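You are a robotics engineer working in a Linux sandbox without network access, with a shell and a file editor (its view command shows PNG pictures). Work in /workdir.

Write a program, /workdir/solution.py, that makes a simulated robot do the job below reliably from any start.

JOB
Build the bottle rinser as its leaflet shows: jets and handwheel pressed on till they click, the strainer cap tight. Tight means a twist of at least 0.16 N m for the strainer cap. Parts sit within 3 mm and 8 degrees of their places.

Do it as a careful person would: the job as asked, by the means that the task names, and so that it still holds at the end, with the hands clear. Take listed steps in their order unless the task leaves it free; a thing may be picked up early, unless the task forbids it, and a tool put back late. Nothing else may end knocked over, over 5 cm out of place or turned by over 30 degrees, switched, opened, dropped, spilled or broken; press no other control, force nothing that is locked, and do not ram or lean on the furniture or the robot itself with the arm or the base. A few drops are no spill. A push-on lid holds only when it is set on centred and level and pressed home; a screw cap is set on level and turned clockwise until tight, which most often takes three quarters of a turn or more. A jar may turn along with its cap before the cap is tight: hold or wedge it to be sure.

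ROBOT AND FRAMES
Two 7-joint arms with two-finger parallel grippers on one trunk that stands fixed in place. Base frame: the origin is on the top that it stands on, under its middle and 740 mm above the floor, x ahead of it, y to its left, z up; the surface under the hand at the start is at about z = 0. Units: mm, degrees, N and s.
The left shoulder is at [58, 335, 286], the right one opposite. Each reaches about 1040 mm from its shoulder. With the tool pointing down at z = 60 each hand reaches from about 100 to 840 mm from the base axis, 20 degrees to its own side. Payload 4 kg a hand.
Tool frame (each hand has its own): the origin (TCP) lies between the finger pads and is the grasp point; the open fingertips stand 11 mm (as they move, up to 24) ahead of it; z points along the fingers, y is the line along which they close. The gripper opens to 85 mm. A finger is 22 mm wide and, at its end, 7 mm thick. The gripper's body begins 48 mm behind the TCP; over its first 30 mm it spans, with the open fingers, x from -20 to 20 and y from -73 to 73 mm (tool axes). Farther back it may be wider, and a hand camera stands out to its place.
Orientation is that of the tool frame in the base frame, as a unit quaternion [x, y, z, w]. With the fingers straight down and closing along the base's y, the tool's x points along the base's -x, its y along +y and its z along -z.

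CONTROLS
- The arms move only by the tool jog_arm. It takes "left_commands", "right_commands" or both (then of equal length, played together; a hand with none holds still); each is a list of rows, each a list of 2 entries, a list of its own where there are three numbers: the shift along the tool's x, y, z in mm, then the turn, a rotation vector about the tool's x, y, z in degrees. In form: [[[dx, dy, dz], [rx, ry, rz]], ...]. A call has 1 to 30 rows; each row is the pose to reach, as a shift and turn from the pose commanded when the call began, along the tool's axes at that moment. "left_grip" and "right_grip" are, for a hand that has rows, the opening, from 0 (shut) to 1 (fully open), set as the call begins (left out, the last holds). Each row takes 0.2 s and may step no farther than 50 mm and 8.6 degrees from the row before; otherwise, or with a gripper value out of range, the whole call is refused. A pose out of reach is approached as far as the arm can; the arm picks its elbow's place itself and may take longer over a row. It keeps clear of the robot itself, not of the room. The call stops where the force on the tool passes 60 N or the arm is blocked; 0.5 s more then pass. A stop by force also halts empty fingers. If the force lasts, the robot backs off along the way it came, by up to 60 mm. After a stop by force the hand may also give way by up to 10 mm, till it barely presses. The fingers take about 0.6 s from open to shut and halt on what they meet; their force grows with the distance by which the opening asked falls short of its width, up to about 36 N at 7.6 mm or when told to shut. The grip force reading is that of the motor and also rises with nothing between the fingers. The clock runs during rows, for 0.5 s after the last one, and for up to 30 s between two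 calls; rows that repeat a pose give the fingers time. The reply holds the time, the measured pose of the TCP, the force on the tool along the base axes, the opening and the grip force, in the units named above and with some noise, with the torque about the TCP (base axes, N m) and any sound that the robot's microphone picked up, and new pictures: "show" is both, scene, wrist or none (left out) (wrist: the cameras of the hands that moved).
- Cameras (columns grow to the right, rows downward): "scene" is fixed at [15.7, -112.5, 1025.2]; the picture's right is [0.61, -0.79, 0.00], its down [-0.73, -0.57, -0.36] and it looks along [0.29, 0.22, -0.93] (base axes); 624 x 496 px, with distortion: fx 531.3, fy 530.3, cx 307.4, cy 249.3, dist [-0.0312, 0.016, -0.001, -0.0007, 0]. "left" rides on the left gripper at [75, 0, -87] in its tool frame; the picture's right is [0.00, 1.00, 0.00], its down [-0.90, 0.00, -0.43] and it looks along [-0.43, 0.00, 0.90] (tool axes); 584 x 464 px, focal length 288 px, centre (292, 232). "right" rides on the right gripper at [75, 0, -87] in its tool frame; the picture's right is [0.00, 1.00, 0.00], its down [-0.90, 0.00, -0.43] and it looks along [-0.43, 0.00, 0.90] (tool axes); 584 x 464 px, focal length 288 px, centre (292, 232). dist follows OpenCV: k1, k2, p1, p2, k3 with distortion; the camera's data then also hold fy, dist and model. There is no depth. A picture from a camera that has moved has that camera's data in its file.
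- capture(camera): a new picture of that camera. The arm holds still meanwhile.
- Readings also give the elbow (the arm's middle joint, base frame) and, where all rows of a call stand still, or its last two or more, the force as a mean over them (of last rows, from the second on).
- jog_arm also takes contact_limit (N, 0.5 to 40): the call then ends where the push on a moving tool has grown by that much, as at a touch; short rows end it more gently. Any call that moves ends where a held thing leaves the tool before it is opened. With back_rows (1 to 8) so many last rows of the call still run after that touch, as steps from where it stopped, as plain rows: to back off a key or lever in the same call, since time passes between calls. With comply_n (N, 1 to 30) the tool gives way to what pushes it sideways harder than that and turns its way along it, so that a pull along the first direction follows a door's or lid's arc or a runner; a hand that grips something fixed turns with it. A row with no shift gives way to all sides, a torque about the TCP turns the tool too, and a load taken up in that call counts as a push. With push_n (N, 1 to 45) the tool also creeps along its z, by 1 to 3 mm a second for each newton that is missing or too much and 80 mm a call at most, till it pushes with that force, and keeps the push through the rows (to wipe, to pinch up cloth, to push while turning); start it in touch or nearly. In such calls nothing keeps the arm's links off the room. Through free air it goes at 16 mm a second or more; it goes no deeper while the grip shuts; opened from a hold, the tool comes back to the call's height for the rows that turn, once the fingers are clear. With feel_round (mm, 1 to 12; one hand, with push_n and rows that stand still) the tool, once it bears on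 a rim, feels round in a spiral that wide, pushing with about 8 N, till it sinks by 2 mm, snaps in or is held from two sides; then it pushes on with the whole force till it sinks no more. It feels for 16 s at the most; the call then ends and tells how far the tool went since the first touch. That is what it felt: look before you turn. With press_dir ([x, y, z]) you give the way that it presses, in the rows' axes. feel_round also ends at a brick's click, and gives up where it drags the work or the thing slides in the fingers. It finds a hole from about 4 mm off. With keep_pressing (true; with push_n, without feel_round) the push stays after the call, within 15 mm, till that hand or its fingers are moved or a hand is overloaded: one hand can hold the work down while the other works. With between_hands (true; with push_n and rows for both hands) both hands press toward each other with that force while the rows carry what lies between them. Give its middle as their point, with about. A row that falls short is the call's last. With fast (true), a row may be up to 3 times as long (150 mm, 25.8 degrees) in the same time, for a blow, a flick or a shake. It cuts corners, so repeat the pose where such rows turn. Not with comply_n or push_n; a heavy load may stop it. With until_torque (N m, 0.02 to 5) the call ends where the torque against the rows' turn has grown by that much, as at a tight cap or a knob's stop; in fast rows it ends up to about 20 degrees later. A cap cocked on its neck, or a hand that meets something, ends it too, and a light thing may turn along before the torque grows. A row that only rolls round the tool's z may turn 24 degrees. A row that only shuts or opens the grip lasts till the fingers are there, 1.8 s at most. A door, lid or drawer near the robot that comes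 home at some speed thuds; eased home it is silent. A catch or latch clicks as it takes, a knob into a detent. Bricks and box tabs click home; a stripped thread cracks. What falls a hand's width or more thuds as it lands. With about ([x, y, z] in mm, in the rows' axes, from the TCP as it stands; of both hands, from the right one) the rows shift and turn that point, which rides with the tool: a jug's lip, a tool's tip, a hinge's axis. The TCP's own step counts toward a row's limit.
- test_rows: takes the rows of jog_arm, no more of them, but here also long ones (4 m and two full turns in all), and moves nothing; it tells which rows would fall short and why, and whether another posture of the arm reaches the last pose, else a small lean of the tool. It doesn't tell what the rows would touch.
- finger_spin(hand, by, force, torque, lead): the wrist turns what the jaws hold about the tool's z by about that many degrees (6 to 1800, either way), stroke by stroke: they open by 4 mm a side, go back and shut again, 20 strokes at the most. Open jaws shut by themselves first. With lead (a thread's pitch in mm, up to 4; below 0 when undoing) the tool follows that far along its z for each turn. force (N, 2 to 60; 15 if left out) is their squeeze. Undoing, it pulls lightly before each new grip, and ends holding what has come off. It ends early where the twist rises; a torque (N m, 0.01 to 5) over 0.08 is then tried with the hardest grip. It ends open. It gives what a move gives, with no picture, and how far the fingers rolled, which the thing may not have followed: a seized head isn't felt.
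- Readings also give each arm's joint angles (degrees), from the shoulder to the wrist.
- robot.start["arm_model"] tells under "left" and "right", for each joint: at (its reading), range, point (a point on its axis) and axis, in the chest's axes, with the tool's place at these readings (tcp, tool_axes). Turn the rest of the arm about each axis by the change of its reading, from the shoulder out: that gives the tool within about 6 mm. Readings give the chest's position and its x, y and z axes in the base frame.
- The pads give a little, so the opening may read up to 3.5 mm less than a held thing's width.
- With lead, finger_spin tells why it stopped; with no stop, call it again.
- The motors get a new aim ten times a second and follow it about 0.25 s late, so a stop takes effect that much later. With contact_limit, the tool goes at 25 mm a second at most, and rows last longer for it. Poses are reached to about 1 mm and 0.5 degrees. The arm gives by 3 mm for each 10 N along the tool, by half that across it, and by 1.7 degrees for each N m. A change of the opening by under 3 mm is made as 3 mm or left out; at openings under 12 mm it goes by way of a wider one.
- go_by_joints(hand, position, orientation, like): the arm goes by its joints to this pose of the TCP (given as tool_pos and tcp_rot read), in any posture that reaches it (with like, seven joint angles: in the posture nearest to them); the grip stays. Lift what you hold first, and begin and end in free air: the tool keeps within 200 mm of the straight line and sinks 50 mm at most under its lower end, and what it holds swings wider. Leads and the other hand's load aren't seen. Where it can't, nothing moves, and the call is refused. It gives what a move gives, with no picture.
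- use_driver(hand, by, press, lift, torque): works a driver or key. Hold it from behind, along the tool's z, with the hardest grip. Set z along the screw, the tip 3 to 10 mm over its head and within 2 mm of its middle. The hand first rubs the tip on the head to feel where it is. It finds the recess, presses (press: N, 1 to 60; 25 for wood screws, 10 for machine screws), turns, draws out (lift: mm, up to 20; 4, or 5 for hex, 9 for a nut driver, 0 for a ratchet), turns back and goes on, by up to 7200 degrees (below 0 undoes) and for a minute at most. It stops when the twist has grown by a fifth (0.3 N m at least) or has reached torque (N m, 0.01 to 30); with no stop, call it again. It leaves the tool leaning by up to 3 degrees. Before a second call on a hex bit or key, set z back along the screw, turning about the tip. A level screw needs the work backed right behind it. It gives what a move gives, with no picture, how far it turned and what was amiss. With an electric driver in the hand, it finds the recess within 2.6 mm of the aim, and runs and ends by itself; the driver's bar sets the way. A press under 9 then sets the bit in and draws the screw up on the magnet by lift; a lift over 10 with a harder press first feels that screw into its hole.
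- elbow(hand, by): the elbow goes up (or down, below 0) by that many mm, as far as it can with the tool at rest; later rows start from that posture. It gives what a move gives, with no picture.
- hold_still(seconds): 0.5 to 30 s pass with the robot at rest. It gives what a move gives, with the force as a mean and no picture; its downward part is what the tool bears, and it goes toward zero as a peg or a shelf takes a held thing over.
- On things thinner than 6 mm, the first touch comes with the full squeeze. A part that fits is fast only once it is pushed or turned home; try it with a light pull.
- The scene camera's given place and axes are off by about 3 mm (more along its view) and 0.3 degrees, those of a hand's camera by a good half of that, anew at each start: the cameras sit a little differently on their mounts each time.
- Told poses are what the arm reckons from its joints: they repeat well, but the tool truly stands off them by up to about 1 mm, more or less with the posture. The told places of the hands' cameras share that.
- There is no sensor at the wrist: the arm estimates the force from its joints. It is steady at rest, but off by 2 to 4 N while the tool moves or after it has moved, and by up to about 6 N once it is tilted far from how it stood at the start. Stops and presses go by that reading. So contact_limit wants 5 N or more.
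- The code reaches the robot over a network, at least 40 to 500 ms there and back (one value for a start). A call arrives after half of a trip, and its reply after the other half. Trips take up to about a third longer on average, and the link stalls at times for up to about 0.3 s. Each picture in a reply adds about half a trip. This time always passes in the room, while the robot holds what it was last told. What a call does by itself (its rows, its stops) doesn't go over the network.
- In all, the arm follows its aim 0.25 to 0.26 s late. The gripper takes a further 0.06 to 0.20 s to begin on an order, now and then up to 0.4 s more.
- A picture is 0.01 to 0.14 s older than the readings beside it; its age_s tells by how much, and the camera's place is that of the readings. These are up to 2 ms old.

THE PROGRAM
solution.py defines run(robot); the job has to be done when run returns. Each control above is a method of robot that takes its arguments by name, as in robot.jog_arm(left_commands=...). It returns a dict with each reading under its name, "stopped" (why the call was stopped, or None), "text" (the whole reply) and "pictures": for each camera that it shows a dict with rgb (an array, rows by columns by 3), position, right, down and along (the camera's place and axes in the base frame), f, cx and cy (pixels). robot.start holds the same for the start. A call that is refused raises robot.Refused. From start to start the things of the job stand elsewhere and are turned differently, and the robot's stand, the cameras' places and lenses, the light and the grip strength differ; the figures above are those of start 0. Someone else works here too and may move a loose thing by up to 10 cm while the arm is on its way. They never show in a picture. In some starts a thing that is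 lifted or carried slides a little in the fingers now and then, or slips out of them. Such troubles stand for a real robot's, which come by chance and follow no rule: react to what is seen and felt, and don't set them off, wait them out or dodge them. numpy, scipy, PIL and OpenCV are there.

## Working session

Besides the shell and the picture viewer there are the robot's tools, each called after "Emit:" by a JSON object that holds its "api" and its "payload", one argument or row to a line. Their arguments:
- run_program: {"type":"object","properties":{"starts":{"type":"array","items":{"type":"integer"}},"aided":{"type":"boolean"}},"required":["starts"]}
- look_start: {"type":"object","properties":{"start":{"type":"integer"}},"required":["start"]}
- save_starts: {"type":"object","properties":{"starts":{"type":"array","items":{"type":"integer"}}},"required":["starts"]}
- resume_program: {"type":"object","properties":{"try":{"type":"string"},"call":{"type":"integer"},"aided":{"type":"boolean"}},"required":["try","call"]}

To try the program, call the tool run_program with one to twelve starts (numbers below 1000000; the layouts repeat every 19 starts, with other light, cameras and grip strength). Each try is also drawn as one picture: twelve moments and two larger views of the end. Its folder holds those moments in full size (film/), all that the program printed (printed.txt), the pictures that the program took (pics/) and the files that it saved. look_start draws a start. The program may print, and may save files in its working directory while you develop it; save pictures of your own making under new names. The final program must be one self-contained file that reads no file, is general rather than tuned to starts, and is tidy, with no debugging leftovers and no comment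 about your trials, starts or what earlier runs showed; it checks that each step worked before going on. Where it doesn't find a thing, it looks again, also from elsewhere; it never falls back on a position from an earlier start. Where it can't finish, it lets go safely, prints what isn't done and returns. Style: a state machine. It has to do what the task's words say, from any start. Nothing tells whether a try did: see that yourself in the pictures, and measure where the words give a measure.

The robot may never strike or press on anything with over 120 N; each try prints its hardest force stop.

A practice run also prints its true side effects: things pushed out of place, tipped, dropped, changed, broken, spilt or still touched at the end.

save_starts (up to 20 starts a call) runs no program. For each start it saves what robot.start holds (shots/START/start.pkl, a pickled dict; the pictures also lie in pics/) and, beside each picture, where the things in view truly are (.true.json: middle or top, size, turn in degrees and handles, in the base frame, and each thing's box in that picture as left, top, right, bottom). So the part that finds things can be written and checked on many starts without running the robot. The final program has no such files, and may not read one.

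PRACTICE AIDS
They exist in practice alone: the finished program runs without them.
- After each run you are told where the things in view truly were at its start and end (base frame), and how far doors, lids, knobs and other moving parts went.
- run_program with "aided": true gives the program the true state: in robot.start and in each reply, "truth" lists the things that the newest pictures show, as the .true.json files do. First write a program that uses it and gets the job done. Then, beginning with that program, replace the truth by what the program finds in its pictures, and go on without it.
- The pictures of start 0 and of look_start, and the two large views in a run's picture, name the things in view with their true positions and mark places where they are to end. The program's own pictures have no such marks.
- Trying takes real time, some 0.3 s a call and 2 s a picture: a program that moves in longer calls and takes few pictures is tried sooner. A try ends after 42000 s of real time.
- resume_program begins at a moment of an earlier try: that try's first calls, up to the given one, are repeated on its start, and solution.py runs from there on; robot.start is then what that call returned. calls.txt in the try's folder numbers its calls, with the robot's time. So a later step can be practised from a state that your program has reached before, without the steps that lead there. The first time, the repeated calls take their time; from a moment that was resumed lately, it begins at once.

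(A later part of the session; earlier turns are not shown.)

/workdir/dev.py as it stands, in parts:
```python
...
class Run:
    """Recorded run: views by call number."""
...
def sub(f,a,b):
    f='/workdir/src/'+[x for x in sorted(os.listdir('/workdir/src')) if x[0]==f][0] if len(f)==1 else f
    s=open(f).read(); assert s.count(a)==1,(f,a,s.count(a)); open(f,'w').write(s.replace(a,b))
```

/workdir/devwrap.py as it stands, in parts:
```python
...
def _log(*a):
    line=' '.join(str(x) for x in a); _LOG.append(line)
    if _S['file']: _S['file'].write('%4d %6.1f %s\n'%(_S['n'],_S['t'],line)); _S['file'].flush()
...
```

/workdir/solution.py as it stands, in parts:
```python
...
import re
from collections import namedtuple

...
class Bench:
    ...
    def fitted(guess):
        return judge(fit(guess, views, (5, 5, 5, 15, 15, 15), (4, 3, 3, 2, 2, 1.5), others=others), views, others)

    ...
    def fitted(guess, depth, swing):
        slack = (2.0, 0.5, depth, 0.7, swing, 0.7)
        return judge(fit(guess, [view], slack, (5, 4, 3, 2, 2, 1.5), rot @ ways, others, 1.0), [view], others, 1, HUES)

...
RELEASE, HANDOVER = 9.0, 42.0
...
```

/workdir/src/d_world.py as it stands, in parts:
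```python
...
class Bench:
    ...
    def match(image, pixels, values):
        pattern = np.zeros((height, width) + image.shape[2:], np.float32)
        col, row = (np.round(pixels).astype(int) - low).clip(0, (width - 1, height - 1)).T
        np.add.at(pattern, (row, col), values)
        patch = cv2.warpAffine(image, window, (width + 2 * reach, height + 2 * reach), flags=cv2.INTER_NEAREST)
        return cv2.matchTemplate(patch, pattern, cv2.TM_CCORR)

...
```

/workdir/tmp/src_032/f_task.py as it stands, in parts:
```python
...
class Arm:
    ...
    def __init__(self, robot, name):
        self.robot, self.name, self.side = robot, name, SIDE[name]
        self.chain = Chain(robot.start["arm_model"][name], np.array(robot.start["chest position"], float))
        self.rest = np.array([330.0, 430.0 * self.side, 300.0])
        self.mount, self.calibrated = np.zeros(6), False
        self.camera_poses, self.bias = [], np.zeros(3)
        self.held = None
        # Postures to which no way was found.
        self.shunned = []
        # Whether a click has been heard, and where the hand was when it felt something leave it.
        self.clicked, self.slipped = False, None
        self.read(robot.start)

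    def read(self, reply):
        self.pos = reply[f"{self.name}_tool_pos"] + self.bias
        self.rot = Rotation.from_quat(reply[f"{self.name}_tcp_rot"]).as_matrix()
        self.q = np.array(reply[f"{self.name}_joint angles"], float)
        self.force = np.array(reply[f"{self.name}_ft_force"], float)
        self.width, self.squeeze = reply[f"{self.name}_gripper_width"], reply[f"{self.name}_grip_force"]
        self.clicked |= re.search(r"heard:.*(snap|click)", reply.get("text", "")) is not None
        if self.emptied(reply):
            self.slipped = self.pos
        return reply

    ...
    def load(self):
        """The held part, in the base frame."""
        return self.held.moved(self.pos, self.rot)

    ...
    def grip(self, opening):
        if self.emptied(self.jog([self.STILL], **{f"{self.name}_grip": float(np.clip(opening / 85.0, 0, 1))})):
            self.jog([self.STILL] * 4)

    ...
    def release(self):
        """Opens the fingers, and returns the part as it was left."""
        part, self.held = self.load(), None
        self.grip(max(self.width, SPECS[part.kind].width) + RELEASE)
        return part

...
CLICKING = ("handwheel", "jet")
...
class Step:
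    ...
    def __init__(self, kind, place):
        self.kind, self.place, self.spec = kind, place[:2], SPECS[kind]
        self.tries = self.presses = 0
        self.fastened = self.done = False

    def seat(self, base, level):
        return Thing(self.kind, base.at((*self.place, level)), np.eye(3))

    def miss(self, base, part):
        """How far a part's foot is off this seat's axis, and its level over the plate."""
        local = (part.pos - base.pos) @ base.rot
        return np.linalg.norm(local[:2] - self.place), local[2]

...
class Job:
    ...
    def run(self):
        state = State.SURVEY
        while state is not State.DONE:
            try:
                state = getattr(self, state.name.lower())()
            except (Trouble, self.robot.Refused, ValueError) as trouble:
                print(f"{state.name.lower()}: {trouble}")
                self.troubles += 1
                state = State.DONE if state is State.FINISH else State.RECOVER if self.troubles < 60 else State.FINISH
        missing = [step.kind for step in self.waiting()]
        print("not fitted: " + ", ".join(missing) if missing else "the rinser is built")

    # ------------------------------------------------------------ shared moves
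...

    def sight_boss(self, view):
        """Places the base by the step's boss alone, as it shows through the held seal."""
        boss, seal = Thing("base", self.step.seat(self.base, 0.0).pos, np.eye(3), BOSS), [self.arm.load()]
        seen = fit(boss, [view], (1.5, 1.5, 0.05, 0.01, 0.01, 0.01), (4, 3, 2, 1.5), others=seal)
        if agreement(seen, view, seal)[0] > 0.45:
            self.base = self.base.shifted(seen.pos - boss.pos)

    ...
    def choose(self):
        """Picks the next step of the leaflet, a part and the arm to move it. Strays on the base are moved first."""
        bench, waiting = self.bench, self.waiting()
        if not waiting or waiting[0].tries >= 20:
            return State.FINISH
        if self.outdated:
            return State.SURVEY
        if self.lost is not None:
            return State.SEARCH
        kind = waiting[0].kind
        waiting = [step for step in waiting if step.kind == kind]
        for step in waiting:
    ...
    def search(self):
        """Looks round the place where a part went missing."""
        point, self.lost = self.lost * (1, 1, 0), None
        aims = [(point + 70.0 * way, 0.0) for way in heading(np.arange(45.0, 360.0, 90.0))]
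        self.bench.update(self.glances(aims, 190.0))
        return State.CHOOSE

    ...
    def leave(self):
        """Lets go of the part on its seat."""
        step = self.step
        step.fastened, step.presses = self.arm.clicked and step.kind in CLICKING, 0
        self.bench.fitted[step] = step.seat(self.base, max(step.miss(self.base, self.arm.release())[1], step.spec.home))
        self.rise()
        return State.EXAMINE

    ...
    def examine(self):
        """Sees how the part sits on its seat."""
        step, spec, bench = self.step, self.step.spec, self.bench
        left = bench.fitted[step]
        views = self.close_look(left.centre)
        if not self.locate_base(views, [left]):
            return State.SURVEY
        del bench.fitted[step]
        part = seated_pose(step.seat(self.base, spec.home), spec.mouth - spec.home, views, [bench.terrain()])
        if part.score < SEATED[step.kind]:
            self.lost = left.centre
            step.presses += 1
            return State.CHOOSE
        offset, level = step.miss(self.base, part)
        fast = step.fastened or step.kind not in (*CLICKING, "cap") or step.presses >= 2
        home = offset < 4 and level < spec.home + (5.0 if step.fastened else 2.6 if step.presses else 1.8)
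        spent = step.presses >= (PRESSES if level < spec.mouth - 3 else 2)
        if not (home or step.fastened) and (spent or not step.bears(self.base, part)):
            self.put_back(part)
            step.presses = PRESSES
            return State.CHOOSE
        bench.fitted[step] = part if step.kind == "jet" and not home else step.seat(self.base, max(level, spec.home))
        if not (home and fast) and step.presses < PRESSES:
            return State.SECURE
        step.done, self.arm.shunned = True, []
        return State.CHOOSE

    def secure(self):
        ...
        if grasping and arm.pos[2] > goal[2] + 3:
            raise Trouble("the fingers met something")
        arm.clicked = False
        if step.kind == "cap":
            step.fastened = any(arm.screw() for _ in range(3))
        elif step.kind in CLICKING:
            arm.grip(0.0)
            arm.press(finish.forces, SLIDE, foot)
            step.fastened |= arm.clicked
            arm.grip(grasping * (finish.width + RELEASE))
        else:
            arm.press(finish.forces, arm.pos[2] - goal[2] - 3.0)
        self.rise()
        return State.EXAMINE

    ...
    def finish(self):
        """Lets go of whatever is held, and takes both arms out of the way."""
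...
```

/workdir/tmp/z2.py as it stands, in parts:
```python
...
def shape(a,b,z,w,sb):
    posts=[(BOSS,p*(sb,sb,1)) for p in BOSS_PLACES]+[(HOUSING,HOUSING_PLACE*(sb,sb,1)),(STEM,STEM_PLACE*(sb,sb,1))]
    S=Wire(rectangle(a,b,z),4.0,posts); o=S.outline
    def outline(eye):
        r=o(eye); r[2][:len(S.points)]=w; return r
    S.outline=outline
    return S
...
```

Emit:
{"api": "run_program", "payload": {
  "starts": [57000,76002,95003,114007,133013]
}}

```text
start 57000: the program ran to its end; ended at 1406 s after 676 calls; force stops 0; side effects: none; picture: runs/032_start57000/film.png
truly, at the start (base frame, mm): cup seal middle [249.0, 340.0, 17.0], turned 168.0 degrees; neck cone middle [199.0, 167.0, 20.0], turned -79.0 degrees; cup seal middle [332.0, 367.0, 5.0], turned -138.0 degrees; neck cone middle [345.0, 173.0, 26.0], turned -90.0 degrees; cup seal middle [142.0, 293.0, 5.0], turned 113.0 degrees; neck cone middle [439.0, 308.0, 26.0], turned 117.0 degrees; cup seal middle [357.0, -162.0, 17.0], turned -90.0 degrees; neck cone middle [439.0, 185.0, 26.0], turned -19.0 degrees; mesh strainer middle [299.0, -308.0, 29.0], turned 36.0 degrees; spray jet middle [514.0, 29.0, 10.0], turned -159.0 degrees; spray jet middle [445.0, -182.0, 57.0], turned -90.0 degrees; spray jet middle [394.0, -312.0, 22.0], turned -128.0 degrees; spray jet middle [342.0, -307.0, 22.0], turned 46.0 degrees; strainer cap middle [398.0, -231.0, 26.0], turned -105.0 degrees; valve handwheel middle [236.0, -160.0, 23.0], turned -74.0 degrees; rinser base middle [338.0, 0.0, 36.0], turned -90.0 degrees
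truly, at the end (base frame, mm): neck cone middle [284.0, 70.0, 61.0], turned -56.0 degrees; cup seal middle [284.0, -16.0, 43.0], turned 103.0 degrees; neck cone middle [370.0, 70.0, 61.0], turned -17.0 degrees; cup seal middle [284.0, 70.0, 43.0], turned 22.0 degrees; neck cone middle [284.0, -16.0, 61.0], turned 124.0 degrees; cup seal middle [370.0, 70.0, 43.0], turned -170.0 degrees; neck cone middle [370.0, -16.0, 61.0], turned -61.0 degrees; spray jet middle [370.0, -16.0, 81.0], turned 76.0 degrees; spray jet middle [370.0, 70.0, 81.0], turned 25.0 degrees; spray jet middle [284.0, -16.0, 80.0], turned -111.0 degrees; spray jet middle [283.0, 70.0, 81.0], turned -149.0 degrees; strainer cap middle [372.0, -88.0, 64.0], turned -167.0 degrees; valve handwheel middle [285.0, -88.0, 59.0], turned 36.0 degrees; blue work t-shirt middle [355.0, 567.0, 44.0], its own corners (two of the hem, then the upper outer ends) [[450.0, 577.0, 5.0], [345.0, 548.0, 2.0], [435.0, 697.0, 12.0], [425.0, 508.0, 1.0]], the middle of its top edge [244.0, 600.0, 5.0], 12% lying open
pick: the fingers didn't close on the jet alone
pick: the fingers didn't close on the jet alone
pick: the fingers didn't close on the jet alone
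the rinser is built

start 76002: the program ran to its end; ended at 1344 s after 667 calls; force stops 0; side effects: none; picture: runs/032_start76002/film.png
truly, at the start (base frame, mm): cup seal middle [207.0, 289.0, 12.0], turned 40.0 degrees; neck cone middle [278.0, 299.0, 26.0], turned 76.0 degrees; cup seal middle [362.0, 340.0, 17.0], turned -4.0 degrees; neck cone middle [345.0, 173.0, 26.0], turned -90.0 degrees; cup seal middle [219.0, 363.0, 11.0], turned 175.0 degrees; neck cone middle [472.0, 309.0, 26.0], turned -169.0 degrees; cup seal middle [382.0, -171.0, 17.0], turned 21.0 degrees; neck cone middle [430.0, 173.0, 26.0], turned -90.0 degrees; mesh strainer middle [250.0, -267.0, 29.0], turned 41.0 degrees; spray jet middle [508.0, -104.0, 10.0], turned -13.0 degrees; spray jet middle [508.0, -191.0, 10.0], turned -111.0 degrees; spray jet middle [362.0, -310.0, 22.0], turned 141.0 degrees; spray jet middle [377.0, -357.0, 17.0], turned -56.0 degrees; strainer cap middle [437.0, -330.0, 26.0], turned -136.0 degrees; valve handwheel middle [276.0, -346.0, 23.0], turned 111.0 degrees; rinser base middle [338.0, 0.0, 36.0], turned -90.0 degrees
truly, at the end (base frame, mm): cup seal middle [284.0, 70.0, 43.0], turned 76.0 degrees; neck cone middle [370.0, 70.0, 61.0], turned 138.0 degrees; neck cone middle [284.0, 69.0, 61.0], turned -91.0 degrees; cup seal middle [285.0, -16.0, 43.0], turned -63.0 degrees; neck cone middle [370.0, -16.0, 61.0], turned 170.0 degrees; cup seal middle [370.0, 70.0, 43.0], turned 41.0 degrees; neck cone middle [284.0, -17.0, 61.0], turned -90.0 degrees; spray jet middle [370.0, -16.0, 81.0], turned -29.0 degrees; spray jet middle [284.0, 70.0, 81.0], turned 7.0 degrees; spray jet middle [284.0, -16.0,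 81.0], turned -148.0 degrees; spray jet middle [370.0, 70.0, 81.0], turned 143.0 degrees; strainer cap middle [372.0, -88.0, 64.0], turned 116.0 degrees; valve handwheel middle [285.0, -88.0, 59.0], turned -107.0 degrees; blue work t-shirt middle [355.0, 568.0, 44.0], its own corners (two of the hem, then the upper outer ends) [[449.0, 577.0, 5.0], [344.0, 548.0, 2.0], [435.0, 697.0, 12.0], [424.0, 508.0, 1.0]], the middle of its top edge [244.0, 600.0, 5.0], 12% lying open
pick: the handwheel isn't where it was
carry: stopped (left hand): the held thing left the tool; the commanded pose is now the measured one
recover: the cone isn't in the fingers
the rinser is built

start 95003: the program ran to its end; ended at 1398 s after 595 calls; force stops 0; side effects: none; picture: runs/032_start95003/film.png
truly, at the start (base frame, mm): cup seal middle [372.0, 354.0, 14.0], turned 80.0 degrees; neck cone middle [201.0, 313.0, 20.0], turned -98.0 degrees; cup seal middle [211.0, 227.0, 13.0], turned 18.0 degrees; neck cone middle [345.0, 173.0, 26.0], turned -90.0 degrees; cup seal middle [298.0, 287.0, 17.0], turned 165.0 degrees; neck cone middle [489.0, 266.0, 21.0], turned -35.0 degrees; cup seal middle [390.0, -183.0, 17.0], turned 79.0 degrees; neck cone middle [430.0, 173.0, 26.0], turned -90.0 degrees; mesh strainer middle [174.0, 113.0, 17.0], turned -77.0 degrees; spray jet middle [484.0, -86.0, 17.0], turned 148.0 degrees; spray jet middle [445.0, -182.0, 57.0], turned -90.0 degrees; spray jet middle [322.0, -291.0, 22.0], turned 174.0 degrees; spray jet middle [379.0, -391.0, 10.0], turned -110.0 degrees; strainer cap middle [382.0, -282.0, 26.0], turned 26.0 degrees; valve handwheel middle [315.0, -345.0, 23.0], turned 140.0 degrees; rinser leaflet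 middle [622.0, -3.0, 133.0], turned -90.0 degrees
truly, at the end (base frame, mm): cup seal middle [284.0, -16.0, 43.0], turned 71.0 degrees; neck cone middle [284.0, 69.0, 61.0], turned -68.0 degrees; cup seal middle [284.0, 70.0, 43.0], turned 97.0 degrees; neck cone middle [284.0, -16.0, 61.0], turned -108.0 degrees; cup seal middle [370.0, -17.0, 43.0], turned 35.0 degrees; neck cone middle [369.0, 70.0, 61.0], turned -60.0 degrees; cup seal middle [370.0, 70.0, 43.0], turned 89.0 degrees; neck cone middle [370.0, -16.0, 61.0], turned -121.0 degrees; spray jet middle [284.0, -16.0, 81.0], turned -61.0 degrees; spray jet middle [370.0, 70.0, 80.0], turned 11.0 degrees; spray jet middle [284.0, 70.0, 81.0], turned 141.0 degrees; spray jet middle [370.0, -16.0, 80.0], turned -60.0 degrees; strainer cap middle [372.0, -88.0, 64.0], turned 103.0 degrees; valve handwheel middle [285.0, -88.0, 59.0], turned -116.0 degrees; blue work t-shirt middle [355.0, 567.0, 44.0], its own corners (two of the hem, then the upper outer ends) [[450.0, 577.0, 5.0], [345.0, 548.0, 2.0], [435.0, 697.0, 12.0], [425.0, 508.0, 1.0]], the middle of its top edge [244.0, 600.0, 5.0], 12% lying open
the rinser is built

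start 114007: the program ran to its end; ended at 1563 s after 684 calls; force stops 0; side effects: none; picture: runs/032_start114007/film.png
truly, at the start (base frame, mm): cup seal middle [235.0, 237.0, 17.0], turned -1.0 degrees; neck cone middle [247.0, 368.0, 26.0], turned 29.0 degrees; cup seal middle [112.0, 185.0, 5.0], turned -120.0 degrees; neck cone middle [295.0, 223.0, 26.0], turned -90.0 degrees; cup seal middle [163.0, 335.0, 14.0], turned -112.0 degrees; neck cone middle [408.0, 349.0, 26.0], turned 20.0 degrees; cup seal middle [290.0, -132.0, 17.0], turned 140.0 degrees; neck cone middle [380.0, 223.0, 26.0], turned -90.0 degrees; mesh strainer middle [148.0, -127.0, 8.0], turned -84.0 degrees; spray jet middle [452.0, -36.0, 10.0], turned -2.0 degrees; spray jet middle [459.0, 94.0, 10.0], turned -24.0 degrees; spray jet middle [277.0, -254.0, 22.0], turned -36.0 degrees; spray jet middle [330.0, -269.0, 22.0], turned -94.0 degrees; strainer cap middle [302.0, -190.0, 26.0], turned -90.0 degrees; valve handwheel middle [184.0, -174.0, 23.0], turned -80.0 degrees; rinser leaflet middle [566.0, -28.0, 133.0], turned -90.0 degrees
truly, at the end (base frame, mm): neck cone middle [321.0, 34.0, 61.0], turned -2.0 degrees; cup seal middle [235.0, 34.0, 43.0], turned -90.0 degrees; neck cone middle [235.0, 34.0, 61.0], turned -91.0 degrees; cup seal middle [234.0, 120.0, 43.0], turned -125.0 degrees; neck cone middle [234.0, 120.0, 61.0], turned -80.0 degrees; cup seal middle [320.0, 120.0, 43.0], turned -111.0 degrees; neck cone middle [320.0, 120.0, 61.0], turned -160.0 degrees; spray jet middle [235.0, 33.0, 81.0], turned 41.0 degrees; spray jet middle [320.0, 34.0, 81.0], turned -15.0 degrees; spray jet middle [320.0, 120.0, 80.0], turned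 -126.0 degrees; spray jet middle [234.0, 120.0, 80.0], turned 179.0 degrees; strainer cap middle [322.0, -38.0, 64.0], turned -11.0 degrees; valve handwheel middle [235.0, -38.0, 59.0], turned 9.0 degrees; blue work t-shirt middle [305.0, 617.0, 44.0], its own corners (two of the hem, then the upper outer ends) [[400.0, 627.0, 5.0], [295.0, 598.0, 2.0], [385.0, 747.0, 12.0], [375.0, 558.0, 1.0]], the middle of its top edge [194.0, 650.0, 5.0], 12% lying open
the rinser is built

start 133013: the program ran to its end; ended at 1274 s after 623 calls; force stops 0; side effects: none; picture: runs/032_start133013/film.png
truly, at the start (base frame, mm): cup seal middle [311.0, 226.0, 17.0], turned 129.0 degrees; neck cone middle [226.0, 321.0, 18.0], turned -40.0 degrees; cup seal middle [225.0, 122.0, 17.0], turned -3.0 degrees; neck cone middle [345.0, 123.0, 26.0], turned -90.0 degrees; cup seal middle [324.0, 318.0, 5.0], turned -11.0 degrees; neck cone middle [439.0, 253.0, 26.0], turned 71.0 degrees; cup seal middle [355.0, -227.0, 17.0], turned -94.0 degrees; neck cone middle [452.0, 126.0, 26.0], turned 135.0 degrees; mesh strainer middle [168.0, -178.0, 17.0], turned -74.0 degrees; spray jet middle [485.0, -61.0, 16.0], turned 24.0 degrees; spray jet middle [493.0, 16.0, 16.0], turned -81.0 degrees; spray jet middle [416.0, -409.0, 16.0], turned 5.0 degrees; spray jet middle [324.0, -408.0, 16.0], turned -69.0 degrees; strainer cap middle [379.0, -333.0, 26.0], turned -129.0 degrees; valve handwheel middle [291.0, -249.0, 23.0], turned 13.0 degrees; rinser leaflet middle [622.0, -10.0, 133.0], turned -90.0 degrees
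truly, at the end (base frame, mm): cup seal middle [284.0, -66.0, 43.0], turned 28.0 degrees; neck cone middle [284.0, 20.0, 61.0], turned 174.0 degrees; cup seal middle [370.0, -66.0, 43.0], turned -92.0 degrees; neck cone middle [370.0, 20.0, 61.0], turned -41.0 degrees; cup seal middle [370.0, 20.0, 43.0], turned -21.0 degrees; neck cone middle [284.0, -65.0, 61.0], turned 50.0 degrees; cup seal middle [284.0, 20.0, 43.0], turned -18.0 degrees; neck cone middle [370.0, -65.0, 61.0], turned 47.0 degrees; spray jet middle [370.0, -66.0, 81.0], turned 100.0 degrees; spray jet middle [285.0, -67.0, 81.0], turned 164.0 degrees; spray jet middle [370.0, 20.0, 81.0], turned 11.0 degrees; spray jet middle [283.0, 21.0, 81.0], turned 165.0 degrees; strainer cap middle [372.0, -138.0, 64.0], turned -115.0 degrees; valve handwheel middle [285.0, -138.0, 59.0], turned -27.0 degrees; blue work t-shirt middle [355.0, 518.0, 44.0], its own corners (two of the hem, then the upper outer ends) [[449.0, 527.0, 5.0], [344.0, 498.0, 2.0], [435.0, 647.0, 12.0], [424.0, 458.0, 1.0]], the middle of its top edge [244.0, 550.0, 5.0], 12% lying open
pick: the seal isn't where it was
the rinser is built
```

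```bash
cd /workdir; md5sum solution.py; ls runs/032_start57000; head -c 600 runs/032_start57000/calls.txt; echo; grep -i -n "heard\|snap\|click\|finger_spin" runs/032_start57000/calls.txt | cut -c1-220 | head -20; ls runs/032_start57000/film
```

```text
419e953af3c6019fd908b7303968c9b2  solution.py
calls.txt
film
film.png
pics
printed.txt
solution.py
1 11.7 s go_by_joints
2 12.5 s jog_arm
3 25.6 s go_by_joints
4 25.7 s capture
5 28.7 s go_by_joints
6 28.9 s capture
7 32.2 s go_by_joints
8 32.4 s capture
9 36.0 s go_by_joints
10 36.2 s capture
11 39.0 s go_by_joints
12 39.1 s capture
13 42.5 s go_by_joints
14 42.6 s capture
15 45.4 s go_by_joints
16 45.5 s capture
17 48.2 s go_by_joints
18 48.3 s capture
19 53.9 s go_by_joints
20 54.7 s jog_arm
21 57.1 s go_by_joints
22 57.2 s capture
23 60.1 s go_by_joints
24 60.3 s capture
25 63.6 s go_by_joints
26 63.8 s capture
27 67.5 s go_by_joints
28 67.6 s capture
29 71.4 s go_by_joints
30 71.5 s ca
118:118 360.9 s finger_spin
119:119 387.8 s finger_spin
00_0s.png
01_54s.png
02_80s.png
03_139s.png
04_217s.png
05_361s.png
06_455s.png
07_623s.png
08_778s.png
09_1067s.png
10_1253s.png
11_1406s.png
```

```bash
cd /workdir && cat > tmp/ck.py <<'E'
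import glob,pickle,re,os
for d in sorted(glob.glob('/workdir/runs/0*')):
    nm=os.path.basename(d)
    if nm[:3] not in os.environ.get('R','015 016 022 023 028 030 031').split() or not os.path.exists(d+'/calls.pkl'): continue
    s,C=pickle.load(open(d+'/calls.pkl','rb'))
    kinds={}
    for l in open(d+'/log.txt'):
        m=re.match(r' *(\d+) +[\d.]+ ([A-Z_]+) (\w+) (\w+) (.*)',l)
        if m: kinds[int(m[1])]=m[4]
    H=[];T=[]
    for i,(n,k,r) in enumerate(C):
        if not isinstance(r,dict): continue
        t=r.get('text','')
        kind=kinds[max(x for x in kinds if x<=i)]
        for m in re.finditer(r'heard:(.*)',t):
            if re.search('snap|click|crack',m[1]): H.append(kind[:4]+('!' if 'crack' in m[1] else ''))
        if n=='finger_spin': T.append(re.search(r'fingers rolled: ([\d.]+)',t)[1]+('T' if 'rose to the torque asked' in t else ''))
    print(nm,' '.join(H),'|',T)
E
python3 - < tmp/ck.py
```

```text
015_start0 hand jet jet jet jet | ['900.0', '143.0T']
015_start1 hand jet jet jet jet | ['900.0', '144.0T']
015_start16 hand jet jet jet jet | ['880.0', '193.0T']
015_start5 hand jet jet jet jet | ['900.0', '152.0T']
015_start7 hand jet jet jet jet | ['900.0', '152.0T']
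016_start12 hand jet jet jet jet | ['900.0', '144.0T']
016_start17 hand jet jet jet jet | ['900.0', '164.0T']
016_start3 hand jet jet jet jet | ['900.0', '143.0T']
016_start4 hand jet jet jet jet | ['900.0', '144.0T']
016_start8 hand jet jet jet jet | ['900.0', '155.0T']
022_start10 hand jet jet jet jet | ['900.0', '152.0T']
022_start11 hand jet jet jet jet | ['900.0', '144.0T']
022_start13 hand jet jet jet jet | ['900.0', '152.0T']
022_start6 hand jet jet jet jet | ['900.0', '144.0T']
022_start9 hand jet jet jet jet | ['900.0', '144.0T']
023_start1900  | ['900.0', '143.0T']
023_start1902 hand jet jet jet jet | ['900.0', '143.0T']
023_start1914 hand jet jet jet jet | ['890.0', '180.0T']
023_start1915 hand jet jet jet jet | ['900.0', '143.0T']
023_start1918  | []
028_start1900 hand | ['900.0', '144.0T']
028_start1903 hand jet jet jet jet | ['900.0', '143.0T']
028_start1907 hand jet jet jet | ['900.0', '151.0T']
028_start1916 hand jet jet jet jet | ['880.0', '193.0T']
028_start1918 hand jet jet jet jet | ['900.0', '143.0T']
030_start1901 hand jet jet jet jet | ['900.0', '143.0T']
030_start1904 hand jet jet jet jet | ['900.0', '144.0T']
030_start1905 hand jet jet jet jet | ['900.0', '151.0T']
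030_start1906 hand jet jet jet jet | ['900.0', '143.0T']
030_start1908 hand jet jet jet jet | ['900.0', '144.0T']
031_start1909 hand hand jet jet jet jet | ['900.0', '144.0T']
031_start1910 hand jet jet jet jet | ['900.0', '152.0T']
031_start1911 hand jet jet jet jet | ['900.0', '144.0T']
031_start1912 hand jet jet jet jet | ['900.0', '166.0T']
031_start1917 hand jet jet jet jet | ['900.0', '164.0T']
```

```bash
cd /workdir && cat > tmp/ends.py <<'E'
import glob,cv2,numpy as np,os
ims=[]
for d in sorted(glob.glob('/workdir/runs/%s_*'%os.environ['R'])):
    im=cv2.imread(sorted(glob.glob(d+'/film/*.png'))[-1]); im=cv2.resize(im,(624,496)) if im.shape[1]!=624 else im
    cv2.putText(im,os.path.basename(d),(8,485),0,0.7,(0,0,255),2); ims.append(im)
ims+=[np.zeros_like(ims[0])]*(-len(ims)%3)
cv2.imwrite('/workdir/tmp/o.png',np.vstack([np.hstack(ims[i:i+3]) for i in range(0,len(ims),3)]))
E
R=032 python3 tmp/ends.py
```

```text
(no output)
```

View /workdir/tmp/o.png

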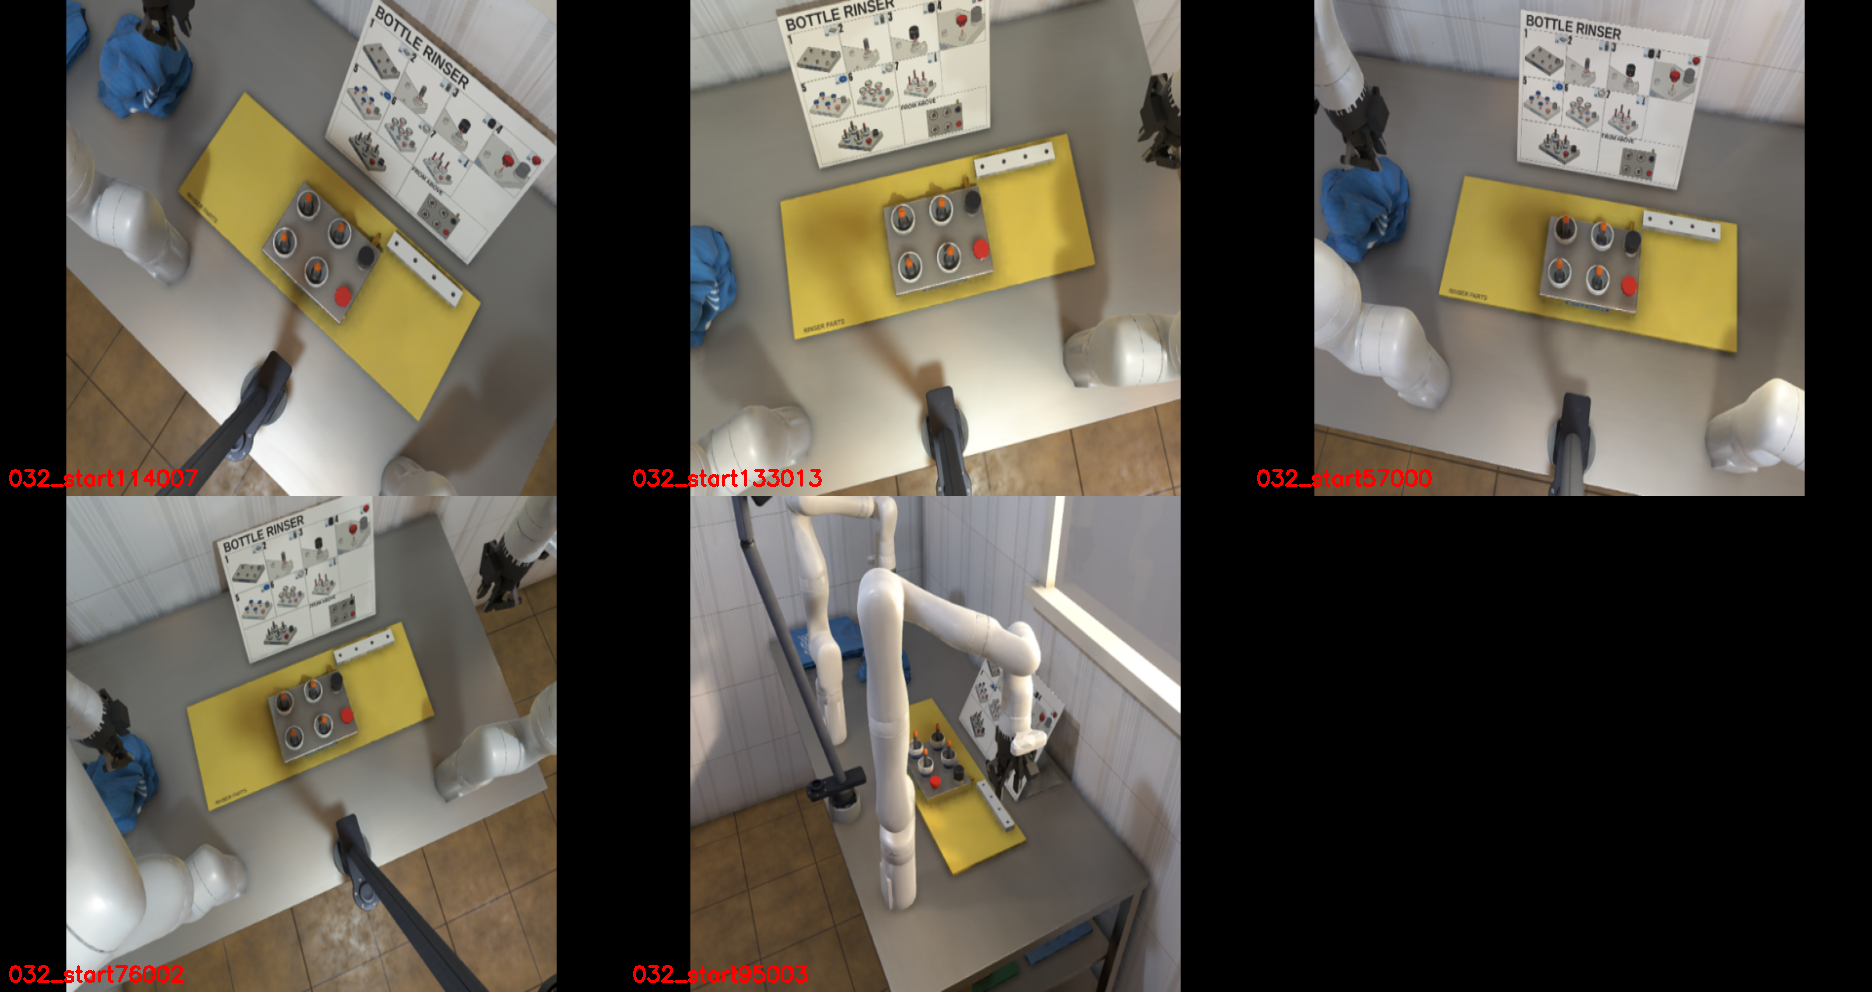

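```bash
cd /workdir && W=200 ./lg 031_start1911 630 660 | cut -c1-200; echo ...; W=200 ./lg 031_start1911 815 862; grep -n "heard\|snap" runs/031_start1909/log.txt | cut -c1-250 | head -3; grep -c "close on the" runs/0[123]*/log.txt | grep -v ":0"
```

```text
630 update {} 2.8s ('jet', [339, -356, 17], 0.75) ('jet', [409, -314, 22], 0.69) ('jet', [465, -25, 22], 0.66) ('jet', [376, 133, 24], 0.67)
630 CHOOSE left jet [ 43. -15.2]
630 INSPECT left jet [ 43. -15.2]
634 update {} 0.1s
634 PICK left jet [ 43. -15.2]
634 part [375.5 133.2 24.1] 0.70 err [-0.5 -0.8 2.1] tilt 95/95 setbacks 0 | grasp ('9.4', 'pass', 18.6, 'lean 30', '[-36. 0. 22.9]') 2.2s
635 jog l {grip0.22} [354.9, 172.7, 118.9] F [1.0, 0.7, -0.4] w 18.8 
639 jog l {cl10} [381.1, 150.2, 51.2] F [0.3, 2.3, 0.1] w 18.8 
640 jog l {cl8} [379.8, 145.8, 44.6] F [1.1, 2.2, -0.1] w 18.8 
641 jog l {grip0.0} [381.2, 146.3, 47.4] F [1.8, 1.8, 6.8] w 0.0 
642 jog l {grip0.27} [381.3, 146.3, 47.4] F [1.7, 0.7, -0.4] w 22.8 
642 !! TROUBLE the fingers didn't close on the jet alone
642 RECOVER left jet [ 43. -15.2]
643 jog l [385.5, 169.3, 86.7] F [0.5, -0.4, -2.0] w 22.8 
643 CHOOSE left jet [ 43. -15.2]
644 INSPECT right jet [43. 70.8]
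648 update {} 0.1s
648 PICK right jet [43. 70.8]
648 part [ 408.9 -313.6 21.9] 0.68 err [ 0.9 0.4 -0.1] tilt 94/95 setbacks 0 | grasp ('1.8', 'pass', 31.6, 'lean 4', '[27. 0. 18.]') 0.2s
649 jog r {grip0.37} [449.5, -269.5, 108.5] F [-1.1, 0.9, -0.2] w 32.0 
652 jog r {cl10} [408.2, -324.9, 48.4] F [0.1, -0.7, 1.2] w 32.0 
653 jog r {cl8} [408.6, -325.6, 40.6] F [-0.2, 0.0, 2.2] w 32.0 
654 jog r {grip0.0} [408.6, -325.5, 40.7] F [0.0, 0.0, 2.3] w 12.8 
655 jog r {cl20} [409.0, -325.6, 52.8] F [-1.7, -1.3, -0.3] w 12.8 
656 jog r [408.7, -325.2, 84.5] F [-1.4, -0.8, 2.6] w 12.8 
657 held [27.8 -0.8 18.2] pitch -90.1 d [ 0.5 -0.8 0.1] 0.6 score 0.68 err [ 0.7 1. -0.6] tilt 94/95 0.0s
657 CARRY right jet [43. 70.8]
657 OFFER right jet [43. 70.8]
660 held [28.1 -0.9 17.6] pitch -90.4 d [ 0.3 -0.1 -0.6] 0.3 score 0.76 err [-0.2 0.4 0.7] tilt 42/43 0.0s
660 TAKE right jet [43. 70.8]
...
817 base True [325.8 -1.1 38.9] yaw 0.33 score 0.79
817 seated [ 0.1 -0.7 0.9] tilt 0.3 score 0.77 err [-1. -0.5 2.8] tilt 0/0 0.2s
817 CHOOSE left jet [ 43. -15.2]
817 INSPECT left jet [-43. -15.2]
822 update {} 1.4s
822 PICK left jet [-43. -15.2]
822 part [374.6 129.4 23.1] 0.67 err [-1.4 -0.6 1.1] tilt 95/95 setbacks 1 | grasp ('21.8', 'pass', 18.6, 'lean 30', '[41.5 0. 23.7]') 0.2s
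823 jog l {grip0.22} [377.7, 178.0, 118.9] F [0.8, 0.7, -1.2] w 19.2 
826 jog l {cl10} [375.1, 147.1, 49.8] F [0.3, 1.5, -0.1] w 18.8 
827 jog l {cl8} [374.8, 143.5, 43.5] F [1.3, 1.0, -0.6] w 18.8 
828 jog l {grip0.0} [375.4, 145.4, 46.9] F [0.5, 4.3, 5.3] w 0.0 
829 jog l {grip0.27} [375.5, 145.4, 47.1] F [1.5, 0.1, -2.3] w 22.8 
829 !! TROUBLE the fingers didn't close on the jet alone
829 RECOVER left jet [-43. -15.2]
830 jog l [380.9, 166.5, 85.6] F [0.4, 0.4, -2.4] w 22.8 
830 CHOOSE left jet [-43. -15.2]
831 INSPECT right jet [-43. -15.2]
836 update {} 0.1s
836 PICK right jet [-43. -15.2]
836 part [376. 130.3 22.1] 0.65 err [1. 0.3 0.1] tilt 94/95 setbacks 2 | grasp ('18.5', 'movi', 18.6, 'lean 20', '[62. 0. 23.7]') 0.9s
837 jog r {grip0.22} [414.7, 150.4, 118.0] F [0.0, -0.2, 1.0] w 18.4 
840 jog r {cl10} [354.2, 144.7, 50.7] F [-1.0, 0.0, 1.8] w 18.4 
841 jog r {cl8} [353.5, 143.5, 42.4] F [-0.4, -0.6, 0.0] w 18.4 
842 jog r {grip0.0} [355.2, 145.2, 48.5] F [-1.0, 0.4, 7.2] w 0.0 
843 jog r {grip0.27} [355.2, 145.2, 48.8] F [-1.6, -0.7, -0.4] w 22.8 
843 !! TROUBLE the fingers didn't close on the jet alone
843 RECOVER right jet [-43. -15.2]
844 jog r [356.8, 156.5, 80.7] F [-0.4, 0.2, 1.0] w 22.8 
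844 CHOOSE right jet [-43. -15.2]
846 INSPECT left jet [-43. -15.2]
850 update {} 0.1s
850 PICK left jet [-43. -15.2]
850 part [375.3 128.9 23. ] 0.74 err [-0.7 -1.1 1. ] tilt 94/95 setbacks 3 | grasp ('23.4', 'pass', 18.6, 'lean 30', '[-43.5 0. 23.7]') 0.2s
851 jog l {grip0.22} [416.0, 110.2, 117.3] F [-0.1, 1.4, -0.3] w 18.8 
855 jog l {cl10} [373.3, 147.2, 50.8] F [1.3, 1.3, -0.5] w 18.8 
856 jog l {cl8} [373.4, 143.0, 42.5] F [0.4, 0.9, 0.1] w 18.8 
857 jog l {grip0.0} [373.4, 142.8, 42.7] F [0.5, 0.6, 0.6] w 12.0 
858 jog l {cl20} [373.8, 142.2, 54.5] F [0.9, 1.2, -2.1] w 12.0 
859 jog l [372.7, 142.8, 86.5] F [1.3, 2.2, -2.5] w 12.0 
860 held [-43.3 -0.1 23.4] pitch 90.3 d [-0.5 -0.1 -0.2] 0.4 score 0.66 err [-0.9 -1.1 1.5] tilt 94/95 0.0s
860 CARRY left jet [-43. -15.2]
860 OFFER left jet [-43. -15.2]
862 REFUSED go_by_joints it found no way there; nothing moved
149: 147  461.2       jog r {'push_n': 38} [289.7, -89.8, 63.7] F [5.9, 9.5, 34.5] w 35.2 ['heard: snap']
150: 148  462.8       jog r  [289.6, -90.0, 63.6] F [1.9, 1.9, 5.0] w 34.8 ['heard: pop']
152: 149  464.4       jog r {'right_grip': 0.52} [289.5, -90.1, 63.6] F [0.0, -0.2, 0.3] w 44.8 ['heard: snap']
runs/016_start17/log.txt:1
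runs/022_start9/log.txt:1
runs/023_start1915/log.txt:1
runs/023_start1918/log.txt:5
runs/027_start1918/log.txt:2
runs/031_start1911/log.txt:3
```

```bash
cd /workdir && cat > tmp/snd.py <<'E'
import glob,pickle,re,os,collections
cnt=collections.Counter()
for d in sorted(glob.glob('/workdir/runs/0*')):
    nm=os.path.basename(d)
    if not os.path.exists(d+'/calls.pkl'): continue
    try: s,C=pickle.load(open(d+'/calls.pkl','rb'))
    except Exception as e: continue
    for i,c in enumerate(C):
        r=c[2]
        if not isinstance(r,dict): continue
        for m in re.finditer(r'heard:(.*)',r.get('text','')):
            cnt[m[1].strip()[:40],c[0]]+=1
            if 'pop' in m[1]: print(nm,i+1,c[0],m[1],{k:v for k,v in r.items() if 'heard' in k or 'sound' in k})
print(cnt)
E
python3 - < tmp/snd.py; W=220 ./lg 031_start1909 136 156; python3 - <<'E'
from dev import *
R=Run('031_start1909')
for n in (145,146,147,148,149):
    c=R.calls[n-1]; r=c[2]; print(n,c[0],Rotation.from_quat(r['right_tcp_rot']).as_matrix()[:,2]*57.3,r['right_ft_torque'],r['right_ft_force'],r['right_tool_pos'],r['right_grip_force'])
print(R.calls[147][1])
E
```

```text
013_start7 836 go_by_joints  pop {'heard': 'pop'}
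031_start1909 148 jog_arm  pop {'heard': 'pop'}
Counter({('snap', 'jog_arm'): 197, ('thud', 'jog_arm'): 10, ('thud', 'go_by_joints'): 4, ('thud, thud', 'go_by_joints'): 2, ('pop', 'go_by_joints'): 1, ('pop', 'jog_arm'): 1})
136 jog r {cl20} [180.4, -131.2, 44.3] F [0.6, -0.2, -1.9] w 35.2 
137 jog r [180.2, -130.8, 87.4] F [-0.1, -1.0, -0.6] w 35.2 
138 held [-5.1 -0. 32.5] pitch 19.9 d [ 0.2 -0. 0.1] 0.0 score 0.63 err [ 0.7 -0.4 -0.8] tilt 0/0 0.0s
138 CARRY right handwheel [-42.9 -87.7]
139 INSERT right handwheel [-42.9 -87.7]
140 held [-4.8 -0.3 32.6] pitch 19.9 d [ 0.3 -0.2 0.1] 0.0 score 0.68 err [-0.1 -0.4 -0.8] tilt 0/1 0.0s
140 base True [327.4 -1.7 38.7] yaw -0.34 score 0.78
141 jog r {cl10} [289.7, -90.0, 102.6] F [1.7, -0.2, -0.3] w 35.2 
142 held [-4.9 -0.3 32.6] pitch 19.9 d [-0.1 -0.1 -0. ] 0.0 score 0.67 err [-0.3 -0.6 0.1] tilt 0/1 0.0s
143 jog r {cl10} [290.3, -90.6, 94.1] F [0.9, 0.2, -1.3] w 35.2 
144 jog r {cl7} [290.9, -89.8, 87.6] F [1.3, 0.3, -1.1] w 35.2 ['row 7: touch
144 ENGAGE right handwheel [-42.9 -87.7]
145 jog r {'push_n': 30} [290.5, -90.6, 80.7] F [3.7, 1.4, 29.5] w 35.2 
146 jog r [290.5, -90.5, 80.9] F [3.1, 2.0, 5.3] w 35.2 
147 jog r {'push_n': 38} [289.7, -89.8, 63.7] F [5.9, 9.5, 34.5] w 35.2 ['heard: snap']
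148 jog r [289.6, -90.0, 63.6] F [1.9, 1.9, 5.0] w 34.8 ['heard: pop']
148 LEAVE right handwheel [-42.9 -87.7]
149 jog r {grip0.52} [289.5, -90.1, 63.6] F [0.0, -0.2, 0.3] w 44.8 ['heard: snap']
150 jog r [288.2, -91.7, 109.2] F [-0.7, 0.4, -1.4] w 44.8 
150 EXAMINE right handwheel [-42.9 -87.7]
154 base True [328. -1. 38.2] yaw 0.00 score 0.75
154 seated [0.3 0.3 1.3] tilt 1.1 score 0.78 err [ 0.2 -0.6 0.7] tilt 1/0 0.1s
154 CHOOSE right handwheel [-42.9 -87.7]
154 INSPECT right seal [43. 70.8]
145 jog_arm [-18.11   6.81 -53.94] [0.12, 0.16, 0.2] [3.7, 1.4, 29.5] [290.5, -90.6, 80.7] 30.4
146 jog_arm [-18.27   6.61 -53.91] [0.13, 0.02, 0.2] [3.1, 2.0, 5.3] [290.5, -90.5, 80.9] 30.3
147 jog_arm [-17.17   6.53 -54.28] [-0.38, -0.32, 0.34] [5.9, 9.5, 34.5] [289.7, -89.8, 63.7] 23.0
148 jog_arm [-18.18   6.36 -53.96] [-0.15, -0.23, 0.26] [1.9, 1.9, 5.0] [289.6, -90.0, 63.6] 22.6
149 jog_arm [-18.17   6.38 -53.97] [-0.08, -0.21, 0.23] [0.0, -0.2, 0.3] [289.5, -90.1, 63.6] 0.1
{'right_commands': [[[0.23026261765205502, 1.5286188791599185, -3.34823495043753], [0.0, 0.0, 0.0]], [[0.46052523530411005, 3.057237758319837, -6.69646990087506], [0.0, 0.0, 0.0]], [[0.6907878529561651, 4.585856637479755, -10.04470485131259], [0.0, 0.0, 0.0]], [[0.9210504706082201, 6.114475516639674, -13.39293980175012], [0.0, 0.0, 0.0]]]}
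```

```bash
cd /workdir && python3 - <<'E'
from dev import *
sub('a','from collections import namedtuple','from collections import Counter, namedtuple')
sub('f','''        # Whether a click has been heard, and where the hand was when it felt something leave it.
        self.clicked, self.slipped = False, None
''','''        # Whether a part was last heard to click in, and how many more have done so than have popped out.
        self.clicked, self.catches = False, 0
        # Where the hand was when it felt something leave it.
        self.slipped = None
''')
sub('f','''        self.clicked |= re.search(r"heard:.*(snap|click)", reply.get("text", "")) is not None
''','''        for sound in re.findall("snap|click|pop", str(reply.get("heard"))):
            self.clicked = sound != "pop"
            self.catches += 1 if self.clicked else -1
''')
sub('f','''        self.fastened = self.done = False

''','''        self.fastened = self.home = self.done = False

    def outcome(self):
        if not self.done:
            return "not fitted"
        if not self.home:
            return "fastened, but not seen to be home"
        if self.kind in CLICKING:
            return "clicked home" if self.fastened else "home, but no click was heard"
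        if self.kind == "cap":
            return "tight" if self.fastened else "home, but not felt to be tight"
        return "home"

''')
sub('f','''        missing = [step.kind for step in self.waiting()]
        print("not fitted: " + ", ".join(missing) if missing else "the rinser is built")
''','''        outcomes = Counter((step.kind, step.outcome()) for step in self.steps)
        print("; ".join(f"{count} x {kind}: {outcome}" for (kind, outcome), count in outcomes.items()))
''')
sub('f','''    def sight_boss(self, view):''','''    def check_catches(self):
        """If a part has been heard to pop out, has all that clicked pressed home again."""
        caught = [step for step in self.steps if step.kind in CLICKING and step.fastened]
        if sum(arm.catches for arm in self.arms.values()) < len(caught):
            for step in caught:
                step.done, step.fastened, step.presses = False, False, 0
            for arm in self.arms.values():
                arm.catches = 0

    def sight_boss(self, view):''')
sub('f','''        bench, waiting = self.bench, self.waiting()
        if not waiting or''','''        self.check_catches()
        bench, waiting = self.bench, self.waiting()
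        if not waiting or''')
sub('f','''        step.fastened, step.presses = self.arm.clicked and step.kind in CLICKING, 0
        self.bench.fitted[step] = step.seat(self.base, max(step.miss(self.base, self.arm.release())[1], step.spec.home))
''','''        self.bench.fitted[step] = step.seat(self.base, max(step.miss(self.base, self.arm.release())[1], step.spec.home))
        step.fastened, step.presses = self.arm.clicked and step.kind in CLICKING, 0
''')
sub('f','''            step.fastened |= arm.clicked
            arm.grip(grasping * (finish.width + RELEASE))
''','''            arm.grip(grasping * (finish.width + RELEASE))
            step.fastened |= arm.clicked
''')
sub('f','''        step.done, self.arm.shunned = True, []
''','''        step.done, step.home, self.arm.shunned = True, home, []
''')
E
sed -i 's/^DROP=.*/DROP=0.0/' devwrap.py; ./mk; cat >> solution.py <<'E'
def _hook(s,name):
    if name=='pick' and s.step.kind=='jet' and sum(x.done and x.kind=='jet' for x in s.steps)==2 and not _S.get('popped'):
        _S['popped']=1; s.arm.catches-=1; _log('!! FAKE POP')
_S['hook']=_hook
E
python3 -m py_compile solution.py; awk 'length>120 {print FILENAME": "FNR": "length}' src/*.py; grep -n "def engage" -A14 src/f_task.py
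```

```text
2349 solution.py
695:    def engage(self):
696-        """Feels for the seat if the part has met its rim, and presses in a part that clicks."""
697-        arm, kind = self.arm, self.step.kind
698-        pos, rot, entered = arm.pos, arm.rot, self.entered()
699-        if not entered:
700-            arm.push(15 if kind in CLICKING else 9, feel_round=4)
701-            entered = self.entered() or pos[2] - arm.pos[2] > 4
702-            if entered and kind in CLICKING and not arm.clicked:
703-                arm.glide(np.append(pos[:2], arm.pos[2]), rot, stride=2.0, contact_limit=7)
704-        if entered and kind in CLICKING:
705-            arm.press(FINISHES[kind].forces, SLIDE, arm.load().pos)
706-        return State.LEAVE if entered or arm.clicked or not arm.tug(30.0 * UP, 8) else State.INSERT
707-
708-    def leave(self):
709-        """Lets go of the part on its seat."""
```

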